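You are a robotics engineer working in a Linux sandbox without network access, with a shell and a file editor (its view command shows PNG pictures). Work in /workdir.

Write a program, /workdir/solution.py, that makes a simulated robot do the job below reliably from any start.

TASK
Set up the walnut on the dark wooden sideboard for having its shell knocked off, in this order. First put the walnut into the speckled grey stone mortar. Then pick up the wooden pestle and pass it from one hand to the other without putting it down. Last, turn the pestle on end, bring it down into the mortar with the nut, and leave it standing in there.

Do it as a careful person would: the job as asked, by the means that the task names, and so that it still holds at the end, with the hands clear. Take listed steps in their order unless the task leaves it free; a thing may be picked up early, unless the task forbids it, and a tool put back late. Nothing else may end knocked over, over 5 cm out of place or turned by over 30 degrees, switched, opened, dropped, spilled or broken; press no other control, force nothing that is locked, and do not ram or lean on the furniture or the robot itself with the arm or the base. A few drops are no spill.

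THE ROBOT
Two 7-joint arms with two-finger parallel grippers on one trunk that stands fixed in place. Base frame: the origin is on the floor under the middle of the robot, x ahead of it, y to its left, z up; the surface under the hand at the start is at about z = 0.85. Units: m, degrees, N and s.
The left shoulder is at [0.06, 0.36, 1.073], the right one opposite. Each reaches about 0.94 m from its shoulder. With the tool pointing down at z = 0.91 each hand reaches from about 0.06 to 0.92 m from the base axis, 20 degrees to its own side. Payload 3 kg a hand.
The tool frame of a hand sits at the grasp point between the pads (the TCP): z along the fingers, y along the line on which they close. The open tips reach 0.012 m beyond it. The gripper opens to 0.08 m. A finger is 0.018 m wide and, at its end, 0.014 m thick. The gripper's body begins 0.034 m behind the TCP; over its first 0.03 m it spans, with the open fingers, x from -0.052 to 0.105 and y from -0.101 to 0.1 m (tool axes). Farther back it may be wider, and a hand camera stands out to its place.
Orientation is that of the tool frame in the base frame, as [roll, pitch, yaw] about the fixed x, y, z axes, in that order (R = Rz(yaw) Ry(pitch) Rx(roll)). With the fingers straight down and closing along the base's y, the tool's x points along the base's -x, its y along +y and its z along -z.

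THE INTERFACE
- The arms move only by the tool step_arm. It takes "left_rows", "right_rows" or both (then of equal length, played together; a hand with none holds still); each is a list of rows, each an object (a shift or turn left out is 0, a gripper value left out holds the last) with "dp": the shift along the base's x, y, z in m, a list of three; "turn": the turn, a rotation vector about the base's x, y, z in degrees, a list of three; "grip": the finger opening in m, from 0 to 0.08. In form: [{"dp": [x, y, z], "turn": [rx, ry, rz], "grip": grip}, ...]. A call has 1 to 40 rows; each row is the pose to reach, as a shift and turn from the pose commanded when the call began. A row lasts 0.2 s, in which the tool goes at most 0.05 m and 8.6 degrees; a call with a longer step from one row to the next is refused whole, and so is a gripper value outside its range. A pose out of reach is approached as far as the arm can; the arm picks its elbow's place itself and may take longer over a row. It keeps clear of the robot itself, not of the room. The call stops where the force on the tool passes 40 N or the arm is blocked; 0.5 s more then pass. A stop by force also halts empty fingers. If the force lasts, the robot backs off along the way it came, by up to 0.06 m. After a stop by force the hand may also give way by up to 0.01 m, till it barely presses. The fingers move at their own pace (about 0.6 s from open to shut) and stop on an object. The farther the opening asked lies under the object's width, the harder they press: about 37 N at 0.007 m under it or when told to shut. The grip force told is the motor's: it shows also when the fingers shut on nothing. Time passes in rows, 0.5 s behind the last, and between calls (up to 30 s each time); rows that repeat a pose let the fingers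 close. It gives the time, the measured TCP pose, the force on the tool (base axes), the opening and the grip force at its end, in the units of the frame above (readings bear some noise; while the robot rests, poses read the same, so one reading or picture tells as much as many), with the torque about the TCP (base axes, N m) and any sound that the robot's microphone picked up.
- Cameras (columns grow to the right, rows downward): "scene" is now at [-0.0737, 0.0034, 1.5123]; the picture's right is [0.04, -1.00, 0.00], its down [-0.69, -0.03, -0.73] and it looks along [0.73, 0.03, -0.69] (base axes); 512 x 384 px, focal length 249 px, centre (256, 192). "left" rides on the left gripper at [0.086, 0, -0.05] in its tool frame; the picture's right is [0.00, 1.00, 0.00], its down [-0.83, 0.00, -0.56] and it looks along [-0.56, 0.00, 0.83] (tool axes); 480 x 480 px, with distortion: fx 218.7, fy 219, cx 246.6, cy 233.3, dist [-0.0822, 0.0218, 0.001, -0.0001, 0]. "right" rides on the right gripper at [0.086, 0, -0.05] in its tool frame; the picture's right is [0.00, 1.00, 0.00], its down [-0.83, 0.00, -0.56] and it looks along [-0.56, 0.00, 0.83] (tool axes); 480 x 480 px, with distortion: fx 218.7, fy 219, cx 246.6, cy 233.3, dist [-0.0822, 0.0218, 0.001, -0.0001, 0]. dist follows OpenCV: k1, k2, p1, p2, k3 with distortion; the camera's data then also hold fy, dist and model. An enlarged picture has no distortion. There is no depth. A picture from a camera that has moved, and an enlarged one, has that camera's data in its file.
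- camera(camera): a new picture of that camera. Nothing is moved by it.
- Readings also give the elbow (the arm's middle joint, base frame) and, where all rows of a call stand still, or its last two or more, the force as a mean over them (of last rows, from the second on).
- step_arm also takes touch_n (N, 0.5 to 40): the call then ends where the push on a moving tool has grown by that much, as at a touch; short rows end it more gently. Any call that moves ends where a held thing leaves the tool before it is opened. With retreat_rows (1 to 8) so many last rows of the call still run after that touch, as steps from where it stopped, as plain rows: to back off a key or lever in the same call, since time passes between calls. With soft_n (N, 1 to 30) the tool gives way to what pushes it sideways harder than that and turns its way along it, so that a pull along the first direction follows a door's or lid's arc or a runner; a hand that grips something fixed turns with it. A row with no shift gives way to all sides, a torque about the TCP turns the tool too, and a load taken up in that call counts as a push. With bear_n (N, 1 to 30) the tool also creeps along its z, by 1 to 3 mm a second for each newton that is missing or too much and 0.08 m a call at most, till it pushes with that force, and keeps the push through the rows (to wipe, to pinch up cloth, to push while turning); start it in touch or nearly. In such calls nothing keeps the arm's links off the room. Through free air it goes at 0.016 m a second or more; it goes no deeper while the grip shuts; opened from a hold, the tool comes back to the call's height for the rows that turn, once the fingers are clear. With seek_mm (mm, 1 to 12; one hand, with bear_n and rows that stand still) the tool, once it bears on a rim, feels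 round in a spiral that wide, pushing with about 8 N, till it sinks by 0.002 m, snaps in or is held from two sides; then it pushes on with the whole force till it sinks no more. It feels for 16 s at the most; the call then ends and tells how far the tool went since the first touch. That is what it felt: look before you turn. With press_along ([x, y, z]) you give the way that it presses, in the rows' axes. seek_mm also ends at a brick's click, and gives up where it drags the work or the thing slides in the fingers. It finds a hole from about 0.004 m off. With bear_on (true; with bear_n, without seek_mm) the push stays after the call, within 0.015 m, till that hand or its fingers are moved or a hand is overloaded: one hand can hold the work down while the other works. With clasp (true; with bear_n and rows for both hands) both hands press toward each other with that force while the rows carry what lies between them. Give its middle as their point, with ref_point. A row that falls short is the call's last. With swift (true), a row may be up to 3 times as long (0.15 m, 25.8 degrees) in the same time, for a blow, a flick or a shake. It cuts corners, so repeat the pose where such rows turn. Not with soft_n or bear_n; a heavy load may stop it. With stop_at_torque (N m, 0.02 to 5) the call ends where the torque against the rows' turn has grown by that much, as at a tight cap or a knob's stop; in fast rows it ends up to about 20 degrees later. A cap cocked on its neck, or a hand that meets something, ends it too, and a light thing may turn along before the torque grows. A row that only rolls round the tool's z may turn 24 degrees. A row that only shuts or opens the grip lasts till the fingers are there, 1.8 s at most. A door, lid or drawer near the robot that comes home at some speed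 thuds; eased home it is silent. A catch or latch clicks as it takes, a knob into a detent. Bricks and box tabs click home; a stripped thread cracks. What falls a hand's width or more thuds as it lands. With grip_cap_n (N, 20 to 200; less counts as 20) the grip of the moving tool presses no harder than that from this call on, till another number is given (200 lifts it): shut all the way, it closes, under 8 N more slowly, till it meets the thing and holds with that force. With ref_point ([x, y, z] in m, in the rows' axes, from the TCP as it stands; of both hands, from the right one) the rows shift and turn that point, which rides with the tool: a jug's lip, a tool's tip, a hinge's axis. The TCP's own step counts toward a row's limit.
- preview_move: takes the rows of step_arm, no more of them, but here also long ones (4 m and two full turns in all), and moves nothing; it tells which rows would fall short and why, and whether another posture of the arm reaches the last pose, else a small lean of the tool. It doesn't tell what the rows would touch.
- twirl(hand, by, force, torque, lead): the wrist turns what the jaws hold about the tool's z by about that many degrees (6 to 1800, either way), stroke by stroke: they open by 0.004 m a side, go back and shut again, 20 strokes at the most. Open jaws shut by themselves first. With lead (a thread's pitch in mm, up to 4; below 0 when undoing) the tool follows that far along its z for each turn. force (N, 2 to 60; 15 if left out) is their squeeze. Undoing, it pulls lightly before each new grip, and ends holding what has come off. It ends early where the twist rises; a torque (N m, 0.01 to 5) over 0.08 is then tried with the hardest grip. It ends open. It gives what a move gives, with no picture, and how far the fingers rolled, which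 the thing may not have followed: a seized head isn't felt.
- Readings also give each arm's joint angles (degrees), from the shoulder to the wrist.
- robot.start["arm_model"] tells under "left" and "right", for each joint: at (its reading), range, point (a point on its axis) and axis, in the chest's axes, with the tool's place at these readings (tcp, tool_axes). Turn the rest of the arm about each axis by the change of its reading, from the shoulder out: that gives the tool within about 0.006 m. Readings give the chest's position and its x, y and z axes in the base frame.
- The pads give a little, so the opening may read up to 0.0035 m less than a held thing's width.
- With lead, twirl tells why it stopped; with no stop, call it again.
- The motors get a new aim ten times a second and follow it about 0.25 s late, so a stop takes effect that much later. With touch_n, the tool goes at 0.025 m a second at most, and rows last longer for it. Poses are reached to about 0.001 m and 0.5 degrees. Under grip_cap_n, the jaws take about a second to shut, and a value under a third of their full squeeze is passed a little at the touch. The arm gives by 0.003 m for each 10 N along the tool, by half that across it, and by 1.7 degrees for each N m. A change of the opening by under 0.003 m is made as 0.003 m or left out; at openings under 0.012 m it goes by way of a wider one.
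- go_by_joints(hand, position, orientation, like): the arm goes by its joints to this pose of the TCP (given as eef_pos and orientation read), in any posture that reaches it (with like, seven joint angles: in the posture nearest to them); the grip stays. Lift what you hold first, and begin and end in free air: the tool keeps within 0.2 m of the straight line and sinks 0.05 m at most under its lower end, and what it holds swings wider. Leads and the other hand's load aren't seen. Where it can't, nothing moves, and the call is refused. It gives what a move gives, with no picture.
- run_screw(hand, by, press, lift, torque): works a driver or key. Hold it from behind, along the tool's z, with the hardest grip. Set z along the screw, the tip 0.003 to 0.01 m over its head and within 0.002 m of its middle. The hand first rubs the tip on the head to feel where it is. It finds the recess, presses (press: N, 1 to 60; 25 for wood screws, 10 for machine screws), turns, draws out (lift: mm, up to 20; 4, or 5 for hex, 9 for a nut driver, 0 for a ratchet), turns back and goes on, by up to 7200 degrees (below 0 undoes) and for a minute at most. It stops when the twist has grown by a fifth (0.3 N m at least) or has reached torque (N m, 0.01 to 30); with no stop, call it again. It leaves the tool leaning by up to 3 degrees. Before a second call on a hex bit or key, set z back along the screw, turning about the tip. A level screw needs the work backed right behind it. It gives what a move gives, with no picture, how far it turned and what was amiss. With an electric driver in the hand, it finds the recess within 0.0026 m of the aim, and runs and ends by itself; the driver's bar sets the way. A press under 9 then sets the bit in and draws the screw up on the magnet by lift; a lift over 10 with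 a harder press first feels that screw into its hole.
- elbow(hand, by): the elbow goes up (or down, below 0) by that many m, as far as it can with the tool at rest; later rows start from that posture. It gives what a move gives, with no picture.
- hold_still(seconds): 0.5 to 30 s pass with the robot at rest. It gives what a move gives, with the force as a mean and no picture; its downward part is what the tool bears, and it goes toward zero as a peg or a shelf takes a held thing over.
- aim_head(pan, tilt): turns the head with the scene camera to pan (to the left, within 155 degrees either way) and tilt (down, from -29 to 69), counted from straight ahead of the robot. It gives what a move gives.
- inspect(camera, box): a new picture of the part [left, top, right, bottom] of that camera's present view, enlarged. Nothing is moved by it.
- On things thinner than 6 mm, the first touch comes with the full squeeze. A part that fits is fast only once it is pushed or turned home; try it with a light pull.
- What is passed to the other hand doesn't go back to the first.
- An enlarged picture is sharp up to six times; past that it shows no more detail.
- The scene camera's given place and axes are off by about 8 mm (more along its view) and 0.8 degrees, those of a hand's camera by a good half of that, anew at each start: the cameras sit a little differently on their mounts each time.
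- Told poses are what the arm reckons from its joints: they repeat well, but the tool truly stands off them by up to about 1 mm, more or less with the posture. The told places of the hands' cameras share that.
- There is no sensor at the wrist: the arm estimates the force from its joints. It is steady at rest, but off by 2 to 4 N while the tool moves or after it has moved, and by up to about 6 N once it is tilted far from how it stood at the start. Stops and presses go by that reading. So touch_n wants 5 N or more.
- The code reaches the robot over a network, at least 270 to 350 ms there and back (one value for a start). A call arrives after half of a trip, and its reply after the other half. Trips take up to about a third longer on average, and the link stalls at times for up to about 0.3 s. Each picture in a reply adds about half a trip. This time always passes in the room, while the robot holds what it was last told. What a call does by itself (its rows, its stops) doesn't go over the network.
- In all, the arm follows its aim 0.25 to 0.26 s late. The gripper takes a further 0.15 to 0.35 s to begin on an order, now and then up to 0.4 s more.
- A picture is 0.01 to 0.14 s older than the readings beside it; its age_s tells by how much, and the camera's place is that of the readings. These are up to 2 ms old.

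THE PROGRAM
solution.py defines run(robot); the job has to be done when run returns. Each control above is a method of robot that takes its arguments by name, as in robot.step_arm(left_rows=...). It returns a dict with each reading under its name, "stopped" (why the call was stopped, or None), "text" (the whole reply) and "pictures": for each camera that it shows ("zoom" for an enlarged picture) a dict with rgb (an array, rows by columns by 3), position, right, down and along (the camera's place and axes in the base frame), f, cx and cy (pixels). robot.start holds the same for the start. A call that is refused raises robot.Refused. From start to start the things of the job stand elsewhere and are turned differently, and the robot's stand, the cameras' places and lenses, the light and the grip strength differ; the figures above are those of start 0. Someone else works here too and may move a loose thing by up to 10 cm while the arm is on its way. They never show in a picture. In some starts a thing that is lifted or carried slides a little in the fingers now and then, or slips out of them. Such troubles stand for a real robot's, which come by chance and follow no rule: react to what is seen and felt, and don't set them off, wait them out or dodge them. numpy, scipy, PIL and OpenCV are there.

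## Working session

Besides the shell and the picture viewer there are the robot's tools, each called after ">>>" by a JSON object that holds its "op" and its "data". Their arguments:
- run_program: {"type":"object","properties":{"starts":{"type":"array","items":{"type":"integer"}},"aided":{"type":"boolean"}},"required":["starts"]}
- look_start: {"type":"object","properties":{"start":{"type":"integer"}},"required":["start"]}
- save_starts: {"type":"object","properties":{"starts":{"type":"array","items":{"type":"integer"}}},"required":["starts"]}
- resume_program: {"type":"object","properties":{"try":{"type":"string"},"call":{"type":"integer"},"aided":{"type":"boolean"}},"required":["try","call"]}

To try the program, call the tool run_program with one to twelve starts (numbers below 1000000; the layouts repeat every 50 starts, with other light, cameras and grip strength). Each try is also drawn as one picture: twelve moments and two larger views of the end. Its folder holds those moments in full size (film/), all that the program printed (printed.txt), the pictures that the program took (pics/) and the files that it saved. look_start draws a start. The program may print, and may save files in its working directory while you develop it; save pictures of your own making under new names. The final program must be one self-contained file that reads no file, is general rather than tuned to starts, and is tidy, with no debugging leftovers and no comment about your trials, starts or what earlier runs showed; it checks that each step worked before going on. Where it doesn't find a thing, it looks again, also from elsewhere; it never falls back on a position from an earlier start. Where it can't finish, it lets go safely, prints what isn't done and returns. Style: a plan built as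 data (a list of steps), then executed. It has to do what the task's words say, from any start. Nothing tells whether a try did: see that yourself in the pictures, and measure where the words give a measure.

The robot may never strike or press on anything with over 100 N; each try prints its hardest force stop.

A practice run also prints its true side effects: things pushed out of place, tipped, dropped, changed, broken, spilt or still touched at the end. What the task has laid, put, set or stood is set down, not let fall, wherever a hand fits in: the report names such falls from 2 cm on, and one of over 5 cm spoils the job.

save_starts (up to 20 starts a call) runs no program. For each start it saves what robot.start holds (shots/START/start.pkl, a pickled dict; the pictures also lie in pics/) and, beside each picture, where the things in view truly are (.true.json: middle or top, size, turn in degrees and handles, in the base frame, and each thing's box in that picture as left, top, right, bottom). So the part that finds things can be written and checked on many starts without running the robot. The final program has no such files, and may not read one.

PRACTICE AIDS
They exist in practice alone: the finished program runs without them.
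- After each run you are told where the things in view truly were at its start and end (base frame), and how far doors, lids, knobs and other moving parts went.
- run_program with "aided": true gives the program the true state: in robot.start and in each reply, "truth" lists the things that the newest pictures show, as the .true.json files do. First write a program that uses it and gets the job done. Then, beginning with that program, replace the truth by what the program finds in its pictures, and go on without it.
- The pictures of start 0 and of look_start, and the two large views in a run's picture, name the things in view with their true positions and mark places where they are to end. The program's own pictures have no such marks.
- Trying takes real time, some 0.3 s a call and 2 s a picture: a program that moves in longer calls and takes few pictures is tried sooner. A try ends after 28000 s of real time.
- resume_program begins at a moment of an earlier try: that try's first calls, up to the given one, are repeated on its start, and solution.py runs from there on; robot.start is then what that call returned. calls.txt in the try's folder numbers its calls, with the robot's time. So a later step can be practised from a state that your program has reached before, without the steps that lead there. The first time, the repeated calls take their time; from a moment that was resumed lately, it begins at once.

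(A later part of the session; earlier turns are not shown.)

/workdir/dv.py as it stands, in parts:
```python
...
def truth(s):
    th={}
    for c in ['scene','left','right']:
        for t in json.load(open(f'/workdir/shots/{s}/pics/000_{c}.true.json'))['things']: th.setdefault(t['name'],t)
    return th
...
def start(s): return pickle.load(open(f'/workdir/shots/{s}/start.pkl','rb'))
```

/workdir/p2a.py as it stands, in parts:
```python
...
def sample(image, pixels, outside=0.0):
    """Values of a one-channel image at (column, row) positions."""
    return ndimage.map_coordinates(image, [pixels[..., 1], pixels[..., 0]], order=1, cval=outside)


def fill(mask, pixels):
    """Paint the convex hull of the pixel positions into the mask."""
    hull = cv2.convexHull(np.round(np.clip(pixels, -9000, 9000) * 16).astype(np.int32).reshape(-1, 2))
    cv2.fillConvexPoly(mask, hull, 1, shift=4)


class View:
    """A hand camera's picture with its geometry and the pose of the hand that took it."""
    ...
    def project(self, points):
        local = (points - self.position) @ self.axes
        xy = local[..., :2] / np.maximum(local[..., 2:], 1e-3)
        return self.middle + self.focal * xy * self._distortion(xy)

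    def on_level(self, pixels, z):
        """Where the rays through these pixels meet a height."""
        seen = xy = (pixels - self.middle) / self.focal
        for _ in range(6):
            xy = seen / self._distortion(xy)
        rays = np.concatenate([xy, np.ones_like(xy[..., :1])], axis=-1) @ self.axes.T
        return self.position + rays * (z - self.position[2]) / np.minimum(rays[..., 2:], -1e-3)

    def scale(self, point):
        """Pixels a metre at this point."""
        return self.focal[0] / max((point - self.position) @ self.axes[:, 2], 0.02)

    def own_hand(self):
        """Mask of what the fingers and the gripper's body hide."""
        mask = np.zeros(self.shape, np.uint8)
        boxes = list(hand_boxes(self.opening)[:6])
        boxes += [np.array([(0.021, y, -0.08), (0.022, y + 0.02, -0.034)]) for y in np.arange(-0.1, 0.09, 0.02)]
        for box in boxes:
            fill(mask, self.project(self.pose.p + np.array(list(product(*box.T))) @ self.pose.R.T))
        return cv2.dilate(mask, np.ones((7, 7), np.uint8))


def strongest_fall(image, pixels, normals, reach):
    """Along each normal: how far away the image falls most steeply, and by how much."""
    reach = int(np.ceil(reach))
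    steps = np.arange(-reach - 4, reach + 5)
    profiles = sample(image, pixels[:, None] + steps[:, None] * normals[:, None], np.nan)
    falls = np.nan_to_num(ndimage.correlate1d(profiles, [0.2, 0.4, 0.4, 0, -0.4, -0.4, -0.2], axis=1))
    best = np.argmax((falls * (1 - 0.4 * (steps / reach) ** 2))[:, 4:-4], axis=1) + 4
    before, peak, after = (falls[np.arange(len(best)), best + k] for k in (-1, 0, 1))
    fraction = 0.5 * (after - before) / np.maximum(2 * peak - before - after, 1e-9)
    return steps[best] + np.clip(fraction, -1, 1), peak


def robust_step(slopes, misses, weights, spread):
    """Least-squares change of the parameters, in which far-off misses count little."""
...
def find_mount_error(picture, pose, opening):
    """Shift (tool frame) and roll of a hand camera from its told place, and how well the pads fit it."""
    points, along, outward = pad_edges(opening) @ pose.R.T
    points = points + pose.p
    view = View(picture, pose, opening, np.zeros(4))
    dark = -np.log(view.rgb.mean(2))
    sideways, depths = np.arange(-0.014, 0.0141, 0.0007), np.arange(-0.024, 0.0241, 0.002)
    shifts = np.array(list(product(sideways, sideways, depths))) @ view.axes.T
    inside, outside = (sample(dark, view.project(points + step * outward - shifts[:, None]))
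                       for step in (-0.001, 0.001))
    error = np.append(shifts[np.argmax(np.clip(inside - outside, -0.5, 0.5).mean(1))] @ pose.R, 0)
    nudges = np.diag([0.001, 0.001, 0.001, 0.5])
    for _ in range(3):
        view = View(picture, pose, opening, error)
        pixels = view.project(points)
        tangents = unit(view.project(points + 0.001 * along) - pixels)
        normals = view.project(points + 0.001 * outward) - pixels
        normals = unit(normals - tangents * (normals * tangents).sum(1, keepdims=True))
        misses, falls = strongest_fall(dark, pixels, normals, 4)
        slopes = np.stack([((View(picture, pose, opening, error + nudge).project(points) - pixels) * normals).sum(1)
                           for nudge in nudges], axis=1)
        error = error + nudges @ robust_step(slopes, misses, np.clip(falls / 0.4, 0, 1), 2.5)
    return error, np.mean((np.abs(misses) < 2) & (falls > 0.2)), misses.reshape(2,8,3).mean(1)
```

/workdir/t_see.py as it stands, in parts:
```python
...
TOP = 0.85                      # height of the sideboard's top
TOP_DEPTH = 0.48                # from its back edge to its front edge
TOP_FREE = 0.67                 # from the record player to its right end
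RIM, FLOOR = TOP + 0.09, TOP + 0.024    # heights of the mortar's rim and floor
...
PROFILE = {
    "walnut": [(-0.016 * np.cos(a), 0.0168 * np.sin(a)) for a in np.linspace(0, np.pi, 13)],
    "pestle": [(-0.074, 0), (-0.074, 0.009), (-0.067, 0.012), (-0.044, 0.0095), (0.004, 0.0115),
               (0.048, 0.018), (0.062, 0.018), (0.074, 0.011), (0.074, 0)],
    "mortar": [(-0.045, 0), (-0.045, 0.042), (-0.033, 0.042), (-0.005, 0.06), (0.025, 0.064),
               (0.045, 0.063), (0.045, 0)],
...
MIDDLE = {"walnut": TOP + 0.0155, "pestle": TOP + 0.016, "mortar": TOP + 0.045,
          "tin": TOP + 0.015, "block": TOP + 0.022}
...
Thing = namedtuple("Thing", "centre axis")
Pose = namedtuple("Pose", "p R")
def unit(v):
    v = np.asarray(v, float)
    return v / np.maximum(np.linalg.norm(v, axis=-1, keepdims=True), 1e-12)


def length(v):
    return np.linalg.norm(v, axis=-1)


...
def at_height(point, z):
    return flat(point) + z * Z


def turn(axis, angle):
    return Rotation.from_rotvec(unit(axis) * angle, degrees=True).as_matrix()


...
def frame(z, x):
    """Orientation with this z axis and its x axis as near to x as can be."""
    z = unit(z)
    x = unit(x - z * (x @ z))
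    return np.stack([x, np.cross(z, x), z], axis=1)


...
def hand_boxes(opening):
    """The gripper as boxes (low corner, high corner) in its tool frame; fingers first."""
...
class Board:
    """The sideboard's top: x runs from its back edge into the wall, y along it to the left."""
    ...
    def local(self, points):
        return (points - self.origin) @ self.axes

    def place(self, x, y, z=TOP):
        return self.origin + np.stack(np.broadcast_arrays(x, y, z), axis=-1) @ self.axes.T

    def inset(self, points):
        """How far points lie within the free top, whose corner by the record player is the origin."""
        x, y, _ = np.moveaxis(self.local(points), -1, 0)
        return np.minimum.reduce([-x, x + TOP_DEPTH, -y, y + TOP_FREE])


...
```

```bash
cd /workdir; python3 - <<'E'
s=open('p2a.py').read()
s=s.replace(", misses.reshape(2,8,3).mean(1)","")
a=s.index("    def own_hand(self):"); b=s.index("def strongest_fall")
s=s[:a]+'''    def shows(self, points, border=3):
        """Which points lie in the picture and not behind the hand's own fingers or body."""
        pixels = self.project(points)
        inside = ((pixels > border) & (pixels < np.array(self.shape[::-1]) - 1 - border)).all(-1)
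        eye = (self.position - self.pose.p) @ self.pose.R
        rays = ((points - self.position) @ self.pose.R)[..., None, None, :] + 1e-9
        crossings = (hand_boxes(self.opening)[:7] + [[-0.0008], [0.0008]] - eye) / rays
        enter, leave = crossings.min(-2).max(-1), crossings.max(-2).min(-1)
        return inside & ~((enter < np.minimum(leave, 0.97)) & (leave > 0)).any(-1)

    def balance(self, top_points):
        """Colour maps that don't depend on the light, with the dark wood at these points as reference."""
        pixels = self.project(top_points[self.shows(top_points)]).astype(int)
        wood = self.rgb[pixels[:, 1], pixels[:, 0]] if len(pixels) > 20 else self.rgb.reshape(-1, 3)
        red, green, blue = np.moveaxis(self.rgb / np.median(wood, axis=0) * [1.5, 1, 0.72], 2, 0)
        self.bright = green
        self.grey = np.clip((0.3 - (red - blue) / (red + blue)) / 0.14, 0, 1)
        self.tan = np.maximum(green - 1.15 * blue, 0)
        self.yellow = (blue < 0.475 * green) & (self.tan > 0.8)


'''+s[b:]
open('p2a.py','w').write(s)
E
cat > p2b.py <<'E'
# ---------------------------------------------------------- finding things

def surface(name, thing, spacing=0.004, around=48):
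    """Grid of points on a thing: along its outline by round its axis."""
    corners = np.array(PROFILE[name], float)
    rings = np.concatenate([np.linspace(a, b, int(length(b - a) / spacing) + 1, endpoint=False)
                            for a, b in zip(corners, corners[1:])] + [corners[-1:]])
    axes = frame(thing.axis, X if abs(thing.axis[0]) < 0.7 else Y)
    angles = np.linspace(0, 2 * np.pi, around + 1)[:, None]
    circle = np.cos(angles) * axes[:, 0] + np.sin(angles) * axes[:, 1]
    return thing.centre + rings[:, :1, None] * thing.axis + rings[:, 1:, None] * circle


def silhouette(view, name, thing):
    mask = np.zeros(view.shape, np.uint8)
    pixels = view.project(surface(name, thing, spacing=1, around=24))
    for i in range(len(pixels) - 1):
        fill(mask, pixels[i:i + 2])
    return mask


def outline(view, name, thing):
    """Visible points on the thing that form its outline, and the outward normals in the picture."""
    points = surface(name, thing)
    pixels = view.project(points)
    a, b = pixels[1:, 1:] - pixels[:-1, :-1], pixels[1:, :-1] - pixels[:-1, 1:]
    facing = a[..., 0] * b[..., 1] > a[..., 1] * b[..., 0]
    i, j = np.nonzero(facing != np.roll(facing, 1, axis=1))
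    k, m = np.nonzero(facing[1:] != facing[:-1])
    first = np.concatenate([points[i, j], points[k + 1, m]])
    second = np.concatenate([points[i + 1, j], points[k + 1, m + 1]])
    middles = (first + second) / 2
    normals = unit(view.project(second) - view.project(first))[:, ::-1] * [1, -1]
    mask = silhouette(view, name, thing).astype(float)
    fall = sum(side * sample(mask, view.project(middles) - 2.5 * side * normals) for side in (1, -1))
    keep = (np.abs(fall) > 0.7) & view.shows(middles)
    return middles[keep], (normals * np.sign(fall)[:, None])[keep]


def slides(*directions):
    return [(0.001 * unit(d), np.zeros(3)) for d in directions]


def turns(*axes):
    return [(np.zeros(3), 0.015 * unit(a)) for a in axes]


def fit(views, name, thing, freedoms, reach=0.008, board=None):
    """Move a thing's outline onto the edges in the views; gives the thing and the share that matches.

    With a board, only the outline that stands against its top counts.
    """
    images = [v.grey if name == "mortar" else np.log(v.tan + 0.15) for v in views]
    shifts, spins = np.moveaxis(np.array(freedoms), 1, 0)
    for share in (1, 0.8, 0.5, 0.3, 0.2, 0):
        slopes, misses, falls, spreads = [], [], [], []
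        for view, image in zip(views, images):
            points, normals = outline(view, name, thing)
            if board is not None:
                keep = board.local(view.on_level(view.project(points), TOP))[:, 0] < -0.012
                points, normals = points[keep], normals[keep]
            pixels = view.project(points)
            span = max(3, share * reach * view.scale(thing.centre))
            miss, fall = strongest_fall(image, pixels, normals, span)
            moved = points + shifts[:, None] + np.cross(spins[:, None], points - thing.centre)
            slopes.append(((view.project(moved) - pixels) * normals).sum(-1).T)
            misses.append(miss)
            falls.append(fall)
            spreads.append(np.full(len(miss), max(2.5, 0.5 * span)))
        slopes, misses, falls, spreads = map(np.concatenate, (slopes, misses, falls, spreads))
        if len(misses) < 12:
            return thing, 0.0
        step = robust_step(slopes, misses, np.clip(falls / 0.4, 0, 1), spreads)
        thing = Thing(thing.centre + step @ shifts, Rotation.from_rotvec(step @ spins).apply(thing.axis))
    leeway = max(2.0, 0.0018 * views[0].scale(thing.centre))
    return thing, float(np.mean((np.abs(misses - slopes @ step) < leeway) & (falls > 0.15)))


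def find_board(views):
    """The sideboard, from the line where its top meets the wall and from the record player's tone arm."""
    along, angles, places = np.arange(-0.15, 0.3, 0.005), np.arange(-14, 14.1, 0.25), np.arange(0.6, 1.05, 0.002)
    x = places[:, None] - np.tan(np.radians(angles))[:, None, None] * along
    edge = np.stack(np.broadcast_arrays(x, along, TOP), axis=-1)
    score = 0
    for view in views:
        wall = view.grey * np.clip(view.bright / 1.5, 0, 1)
        beyond, before = (sample(wall, view.project(edge + step * X), np.nan) for step in (0.009, -0.009))
        score = score + np.nan_to_num(beyond - before).mean(-1) / len(views)
    i, j = np.unravel_index(np.argmax(score), score.shape)
    if score[i, j] < 0.15:
        return None
    board = Board(places[j] * X, turn(Z, angles[i]) @ X)

    along = np.arange(0.1, 0.75, 0.002)
    rod = board.place(np.arange(-0.37, -0.21, 0.005), along[:, None], TOP + 0.119)
    score = 0
    for view in views:
        white = view.grey * np.clip(view.bright / 2, 0, 1)
        right, on, left = (sample(white, view.project(rod + step * Y), np.nan) for step in (-0.018, 0, 0.018))
        score = np.maximum(score, np.nan_to_num(on - np.maximum(left, right)).mean(-1))
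    if score.max() < 0.2:
        return None
    return Board(board.place(0, along[np.argmax(score)] - 0.05, 0), board.axes[:, 0])


def find_mortar(view, board):
    """The mortar is where grey speckles fill its shape at its foot, its belly and its rim."""
    shade = np.log(view.bright)
    speckles = cv2.medianBlur(np.abs(shade - cv2.GaussianBlur(shade, (0, 0), 3)).astype(np.float32), 5)
    stone = view.grey * np.clip((cv2.blur(speckles, (5, 5)) - 0.012) / 0.02, 0, 1)
    places = board.place(np.arange(-TOP_DEPTH + 0.03, -0.055, 0.008)[:, None],
                         np.arange(-TOP_FREE + 0.02, -0.04, 0.008), 0).reshape(-1, 3)
    circle = np.array([turn(Z, a) @ X for a in range(0, 360, 30)])
    body = np.concatenate([radius * circle + z * Z for radius, z in
                           ((0.036, TOP + 0.01), (0.054, TOP + 0.05), (0.057, RIM), (0.03, RIM))])
    points = places[:, None] + body
    seen = view.shows(points)
    score = (sample(stone, view.project(points)) * seen).sum(1) / np.maximum(seen.sum(1), 0.75 * len(body))
    if score.max() < 0.5:
        return None, 0.0
    guess = Thing(at_height(places[np.argmax(score)], MIDDLE["mortar"]), Z)
    return fit([view], "mortar", guess, slides(X, Y), 0.012, board)


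def blobs(view, board, mask):
    """Patches of the mask that lie on the sideboard in full view, each as a mask and its pixels."""
    mask = cv2.morphologyEx(mask.astype(np.uint8), cv2.MORPH_CLOSE, np.ones((3, 3), np.uint8))
    mask = cv2.morphologyEx(ndimage.binary_fill_holes(mask).astype(np.uint8), cv2.MORPH_OPEN, np.ones((3, 3), np.uint8))
    count, labels, stats, _ = cv2.connectedComponentsWithStats(mask)
    for label in range(1, count):
        if stats[label, cv2.CC_STAT_AREA] >= 25:
            pixels = np.argwhere(labels == label)[:, ::-1].astype(float)
            middle = view.on_level(pixels.mean(0), MIDDLE["pestle"])
            if board.inset(middle) > -0.03 and min(pixels.min(), view.shape[0] - 1 - pixels.max()) > 0:
                yield labels == label, pixels


def overlap(a, b):
    return np.logical_and(a, b).sum() / max(np.logical_or(a, b).sum(), 1)


def match_blob(view, name, mask, pixels):
    """Best place of a lying thing to explain a patch, and how well the two overlap."""
    level = MIDDLE[name] + (0 if name == "pestle" else np.mean(PROFILE[name], axis=0)[0])
    spots = view.on_level(pixels, level)
    guesses = [Thing(at_height(view.on_level(pixels.mean(0), level), MIDDLE[name]), Z)]
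    freedoms = slides(X, Y)
    if name == "pestle":
        axis = np.linalg.eigh(np.cov(spots.T))[1][:, -1]
        along = (spots - spots.mean(0)) @ axis
        centre = spots.mean(0) + axis * (along.min() + along.max()) / 2
        guesses = [Thing(centre, unit(side * axis + 0.045 * Z)) for side in (1, -1)]
        freedoms += turns(Z)
    best = None, 0.0
    for thing in guesses:
        if overlap(silhouette(view, name, thing), mask) > 0.35:
            thing = fit([view], name, thing, freedoms)[0]
            match = overlap(silhouette(view, name, thing), mask)
            best = max(best, (thing, match), key=lambda found: found[1])
    return best


def find_things(view, board):
    """All things on the sideboard that this view shows well: name -> (thing, quality)."""
    found = {}
    mortar, quality = find_mortar(view, board)
    if quality > 0.6:
        found["mortar"] = mortar, quality
    taken = np.zeros(view.shape, np.uint8)
    for names, masks in ((["tin"], [view.yellow, view.tan > 0.8]),
                         (["pestle", "block", "walnut"], [view.tan > level for level in (0.3, 0.38, 0.48)])):
        options = [(name, mask, *match_blob(view, name, mask, pixels))
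                   for whole in masks for mask, pixels in blobs(view, board, whole & (taken == 0)) for name in names]
        for name, mask, thing, match in sorted(options, key=lambda option: -option[3]):
            if match > 0.6 and name not in found and taken[mask].mean() < 0.3:
                found[name] = thing, match
                taken |= cv2.dilate(silhouette(view, name, thing), np.ones((5, 5), np.uint8))
    return found


def find_nut_in_mortar(view, mortar):
    """The walnut as the one coloured patch within the mortar's opening, or None."""
    opening = np.zeros(view.shape, np.uint8)
    circle = np.array([turn(Z, a) @ X for a in range(0, 360, 15)])
    fill(opening, view.project(at_height(mortar.centre, RIM) + 0.048 * circle))
    coloured = cv2.blur(((view.grey < 0.3) & (opening > 0)).astype(np.float32), (3, 3))
    steps = np.arange(-0.028, 0.029, 0.002)
    places = at_height(mortar.centre, FLOOR + 0.0155) + np.array([(x, y, 0) for x, y in product(steps, steps)
                                                                   if np.hypot(x, y) < 0.028])
    disc = np.concatenate([r * circle for r in (0.005, 0.01, 0.014)]) @ frame(places[0] - view.position, X).T
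    score = sample(coloured, view.project(places[:, None] + disc)).mean(1)
    if score.max() < 0.4:
        return None
    nut, quality = fit([view], "walnut", Thing(places[score > score.max() - 0.02].mean(0), Z), slides(X, Y), 0.005)
    return nut if quality > 0.3 else None


E
cat p1_geo.py p2a.py p2b.py > t_see.py; cat > t_sv.py <<'E'
from t_see import *
import dv,time
np.set_printoptions(precision=1,suppress=True,linewidth=200)
N={'walnut':'walnut','pestle':'boxwood pestle','mortar':'mortar','tin':'beeswax tin','block':'felt polishing block'}
for s in range(30):
    st=dv.start(s); th=dv.truth(s); o,ex,ey=dv.board(th); vs=[]; t0=time.time()
    top=np.array([(x,y,TOP) for x in np.arange(.45,.76,.02) for y in np.arange(-.15,.26,.02)])
    for c in('left','right'):
        pose=Pose(np.array(st[c+'_eef_pos']),Rotation.from_euler('xyz',st[c+'_orientation'],degrees=True).as_matrix())
        e,q=find_mount_error(st['pictures'][c],pose,0.08); v=View(st['pictures'][c],pose,.08,e); v.balance(top); vs.append(v)
    b=find_board(vs)
    if b is None: print(s,'NO BOARD'); b=Board(o+.177*ex-.05*ey,ex)
    out=f'{s} {b.local(o+.177*ex-.05*ey)[:2]*1000} {np.degrees(b.axes[:,0]@ey):.1f}'
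    for v in vs:
        out+=' ||'
        for n,(t,q) in find_things(v,b).items():
            if N[n] not in th: continue
            d=(t.centre-th[N[n]]['centre'])[:2]*1000
            out+=f' {n[0]} {length(d):.0f}'+(f'/{(np.degrees(np.arctan2(t.axis[1],t.axis[0]))-th[N[n]]["yaw"]+180)%360-180:.0f}' if n=='pestle' else '')+f'({q*100:.0f})'
    print(out,f'{time.time()-t0:.1f}s')
E
python3 t_sv.py
```

```text
0 [  7.3 -11.8] 1.4 || m 8(67) t 2(88) p 2/1(93) w 7(81) || m 3(95) t 1(89) w 1(88) b 4(82) 2.9s
1 NO BOARD
1 [0. 0.] 0.0 || w 2(93) || m 3(79) w 1(89) 2.5s
2 [-4.9 -1.2] -0.3 || m 7(89) t 2(66) p 1/-1(89) w 8(78) || t 5(90) w 4(94) p 3/-1(92) b 3(76) 2.7s
3 [ 2.9 -4. ] 0.4 || m 3(90) p 3/0(95) w 4(85) || m 3(84) t 2(92) w 2(93) b 4(75) 2.7s
4 [ 1.3 -7.8] 1.9 || m 2(66) w 6(85) || m 1(93) t 1(91) p 2/-0(90) w 1(89) b 2(79) 2.6s
5 [-4.7  0.8] -0.4 || m 5(96) p 4/-1(92) || m 4(91) p 4/-1(91) w 1(90) 2.6s
6 [ 5.5 -5.9] 0.7 || m 3(62) p 1/-0(94) || m 2(96) w 3(91) 2.6s
7 [-2.5 -4. ] 0.2 || m 8(100) t 8(80) p 5/0(94) w 6(91) b 10(71) || m 5(80) p 2/0(93) w 2(87) 2.9s
8 [ 1.4 -3.1] 0.9 || m 3(92) w 9(90) || m 5(98) w 6(94) b 1(80) 2.6s
9 [-1.1 -4. ] 0.5 || m 3(98) p 1/0(94) || m 5(90) t 2(92) p 3/0(92) w 2(86) b 6(76) 2.7s
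10 [-1.6 -1.6] 0.1 || t 6(80) p 2/0(93) w 3(84) || m 4(76) w 2(87) 2.6s
11 [-6.2  0.1] -0.6 || m 3(99) t 3(71) p 2/-1(96) w 8(89) || m 4(88) t 2(90) w 3(82) b 8(73) 2.8s
12 [-4.   6.4] -1.4 || m 4(63) t 3(86) p 4/0(94) w 5(86) || m 8(85) t 5(81) w 7(90) b 4(78) 2.7s
13 [-5.  -1.4] 0.2 || m 2(76) w 5(87) || m 0(86) t 2(91) w 1(88) b 2(79) 2.7s
14 [ 0.2 -2.6] 0.4 || m 3(89) t 3(83) p 1/-1(92) w 8(90) || m 6(68) t 0(92) w 5(93) b 3(81) 2.7s
15 [-0.1 -6.2] 1.2 || t 5(81) w 11(90) p 3/-1(87) || m 2(69) t 2(89) w 2(86) b 4(74) 2.7s
16 [ 0.  -3.1] 0.4 || m 3(76) p 1/-0(91) w 1(90) || m 2(91) w 2(92) 2.5s
17 [ 4.2 -1.8] 0.1 || m 8(98) t 2(79) p 4/1(93) w 4(89) b 3(73) || m 7(84) t 4(88) w 7(83) p 7/-1(77) b 3(69) 2.7s
18 [-4.4 -1.6] 0.1 || m 2(99) t 2(74) p 1/0(95) w 1(88) || m 7(93) t 3(90) p 6/0(93) w 6(85) b 3(78) 2.8s
19 [ 2. -5.] 0.8 || m 5(100) p 3/-0(91) w 3(81) || m 5(70) w 1(83) 2.5s
20 [ 1.8 -5.2] 0.9 || m 2(100) t 2(82) p 2/-0(95) w 2(93) || m 3(92) w 1(91) 2.6s
21 NO BOARD
21 [0. 0.] -0.0 || m 2(89) t 3(90) || m 6(77) w 2(93) 2.3s
22 [-4.4 -0.5] -0.1 || m 1(74) t 1(79) p 3/-1(92) w 1(88) || m 4(84) t 4(87) w 3(92) p 4/-1(89) b 3(73) 2.7s
23 [ 2.1 -3.3] 0.1 || m 8(97) t 1(72) p 3/-1(81) || m 6(92) t 3(82) w 3(89) b 10(69) 2.7s
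24 [ 5.2 -2.8] 0.3 || m 4(77) t 1(84) p 5/-0(94) w 3(88) b 1(80) || t 1(92) w 1(88) b 2(77) 2.9s
25 [-2.6  1.2] 0.0 || m 4(99) t 4(87) p 3/-0(93) w 7(89) || t 2(93) p 2/0(91) w 1(86) b 2(80) 2.7s
26 [0.3 0.3] -0.2 || m 2(91) p 1/-0(93) w 6(84) || m 5(86) t 1(89) w 4(92) b 4(74) 2.6s
27 [-5.3 -5.5] 0.4 || m 4(84) p 3/0(95) w 5(77) || w 4(93) 2.4s
28 [-0.5 -3.5] 0.6 || m 5(96) t 3(71) p 3/-0(88) w 1(78) || m 7(87) t 7(80) w 6(92) p 12/0(89) b 6(72) 2.5s
29 [ 8.4 -9.8] 1.2 || m 4(77) t 1(79) p 3/-0(91) w 2(81) || m 4(97) t 3(89) w 4(91) p 4/-0(88) b 1(72) 2.6s
```

```bash
cd /workdir && ls && cat p1_geo.py
```

```text
dv.py
kin.py
lib0.py
m.py
mont.py
p1_geo.py
p2a.py
p2b.py
pics
runs
shots
solution.py
start0
summ.py
t_cal.py
t_see.py
t_sv.py
v
"""Walnut into the mortar, pestle from hand to hand, pestle stood in the mortar.

The job is the list PLAN at the end of this file. Things are found with the two
hand cameras, and every move is first played through on a model of the arm and
of the room. Lengths are in metres, angles in degrees, places in the base frame.
"""
from collections import namedtuple
from itertools import product

import cv2
import numpy as np
from scipy import ndimage
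from scipy.spatial.transform import Rotation

# ------------------------------------------------------------------ shapes

X, Y, Z = np.eye(3)
TOP = 0.85                      # height of the sideboard's top
TOP_DEPTH = 0.48                # from its back edge to its front edge
TOP_FREE = 0.67                 # from the record player to its right end
RIM, FLOOR = TOP + 0.09, TOP + 0.024    # heights of the mortar's rim and floor
RIM_INNER, RIM_OUTER = 0.05, 0.065

# Outlines as (place along the axis, radius); a pestle's axis points to its head.
PROFILE = {
    "walnut": [(-0.016 * np.cos(a), 0.0168 * np.sin(a)) for a in np.linspace(0, np.pi, 13)],
    "pestle": [(-0.074, 0), (-0.074, 0.009), (-0.067, 0.012), (-0.044, 0.0095), (0.004, 0.0115),
               (0.048, 0.018), (0.062, 0.018), (0.074, 0.011), (0.074, 0)],
    "mortar": [(-0.045, 0), (-0.045, 0.042), (-0.033, 0.042), (-0.005, 0.06), (0.025, 0.064),
               (0.045, 0.063), (0.045, 0)],
    "tin": [(0.012, 0), (0.012, 0.043), (0.015, 0.043), (0.015, 0)],
    "block": [(-0.005, 0), (-0.005, 0.027), (0.022, 0.027), (0.022, 0)],
}
MIDDLE = {"walnut": TOP + 0.0155, "pestle": TOP + 0.016, "mortar": TOP + 0.045,
          "tin": TOP + 0.015, "block": TOP + 0.022}

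# ---------------------------------------------------------------- geometry

Thing = namedtuple("Thing", "centre axis")
Pose = namedtuple("Pose", "p R")


def unit(v):
    v = np.asarray(v, float)
    return v / np.maximum(np.linalg.norm(v, axis=-1, keepdims=True), 1e-12)


def length(v):
    return np.linalg.norm(v, axis=-1)


def flat(v):
    return np.asarray(v, float) * [1, 1, 0]


def at_height(point, z):
    return flat(point) + z * Z


def turn(axis, angle):
    return Rotation.from_rotvec(unit(axis) * angle, degrees=True).as_matrix()


def turn_between(first, second):
    """Rotation vector that takes one orientation to the other."""
    return Rotation.from_matrix(second @ first.T).as_rotvec(degrees=True)


def angle_between(a, b):
    return float(np.degrees(np.arccos(np.clip(unit(a) @ unit(b), -1, 1))))


def swing(a, b):
    """Smallest rotation that takes direction a to direction b."""
    return turn(np.cross(a, b), angle_between(a, b))


def frame(z, x):
    """Orientation with this z axis and its x axis as near to x as can be."""
    z = unit(z)
    x = unit(x - z * (x @ z))
    return np.stack([x, np.cross(z, x), z], axis=1)


def to_base(pose, thing):
    return Thing(pose.p + pose.R @ thing.centre, pose.R @ thing.axis)


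def to_tool(pose, thing):
    return Thing((thing.centre - pose.p) @ pose.R, thing.axis @ pose.R)


def shifted(pose, shift):
    return Pose(pose.p + shift, pose.R)


def backed(pose, distance):
    """The pose drawn back along the fingers."""
    return shifted(pose, -distance * pose.R[:, 2])


def hand_boxes(opening):
    """The gripper as boxes (low corner, high corner) in its tool frame; fingers first."""
    half = opening / 2
    boxes = []
    for width, inner, outer, back, tip in ((0.009, 0, 0.014, -0.006, 0.012),
                                           (0.01, 0.009, 0.021, -0.016, -0.006),
                                           (0.0105, 0.012, 0.026, -0.034, -0.016)):
        boxes.append([(-width, half + inner, back), (width, half + outer, tip)])
        boxes.append([(-width, -half - outer, back), (width, -half - inner, tip)])
    boxes += [[(-0.021, -0.102, -0.07), (0.021, 0.102, -0.034)],
              [(-0.026, -0.104, -0.125), (0.026, 0.102, -0.07)],
              [(-0.052, -0.017, -0.082), (-0.02, 0.017, -0.044)],
              [(0.02, -0.008, -0.098), (0.075, 0.008, -0.066)],
              [(0.07, -0.015, -0.083), (0.106, 0.015, -0.047)]]
    return np.array(boxes)


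class Board:
    """The sideboard's top: x runs from its back edge into the wall, y along it to the left."""

    def __init__(self, origin, toward_wall):
        self.origin = origin
        self.axes = frame(Z, toward_wall)

    def local(self, points):
        return (points - self.origin) @ self.axes

    def place(self, x, y, z=TOP):
        return self.origin + np.stack(np.broadcast_arrays(x, y, z), axis=-1) @ self.axes.T

    def inset(self, points):
        """How far points lie within the free top, whose corner by the record player is the origin."""
        x, y, _ = np.moveaxis(self.local(points), -1, 0)
        return np.minimum.reduce([-x, x + TOP_DEPTH, -y, y + TOP_FREE])
```

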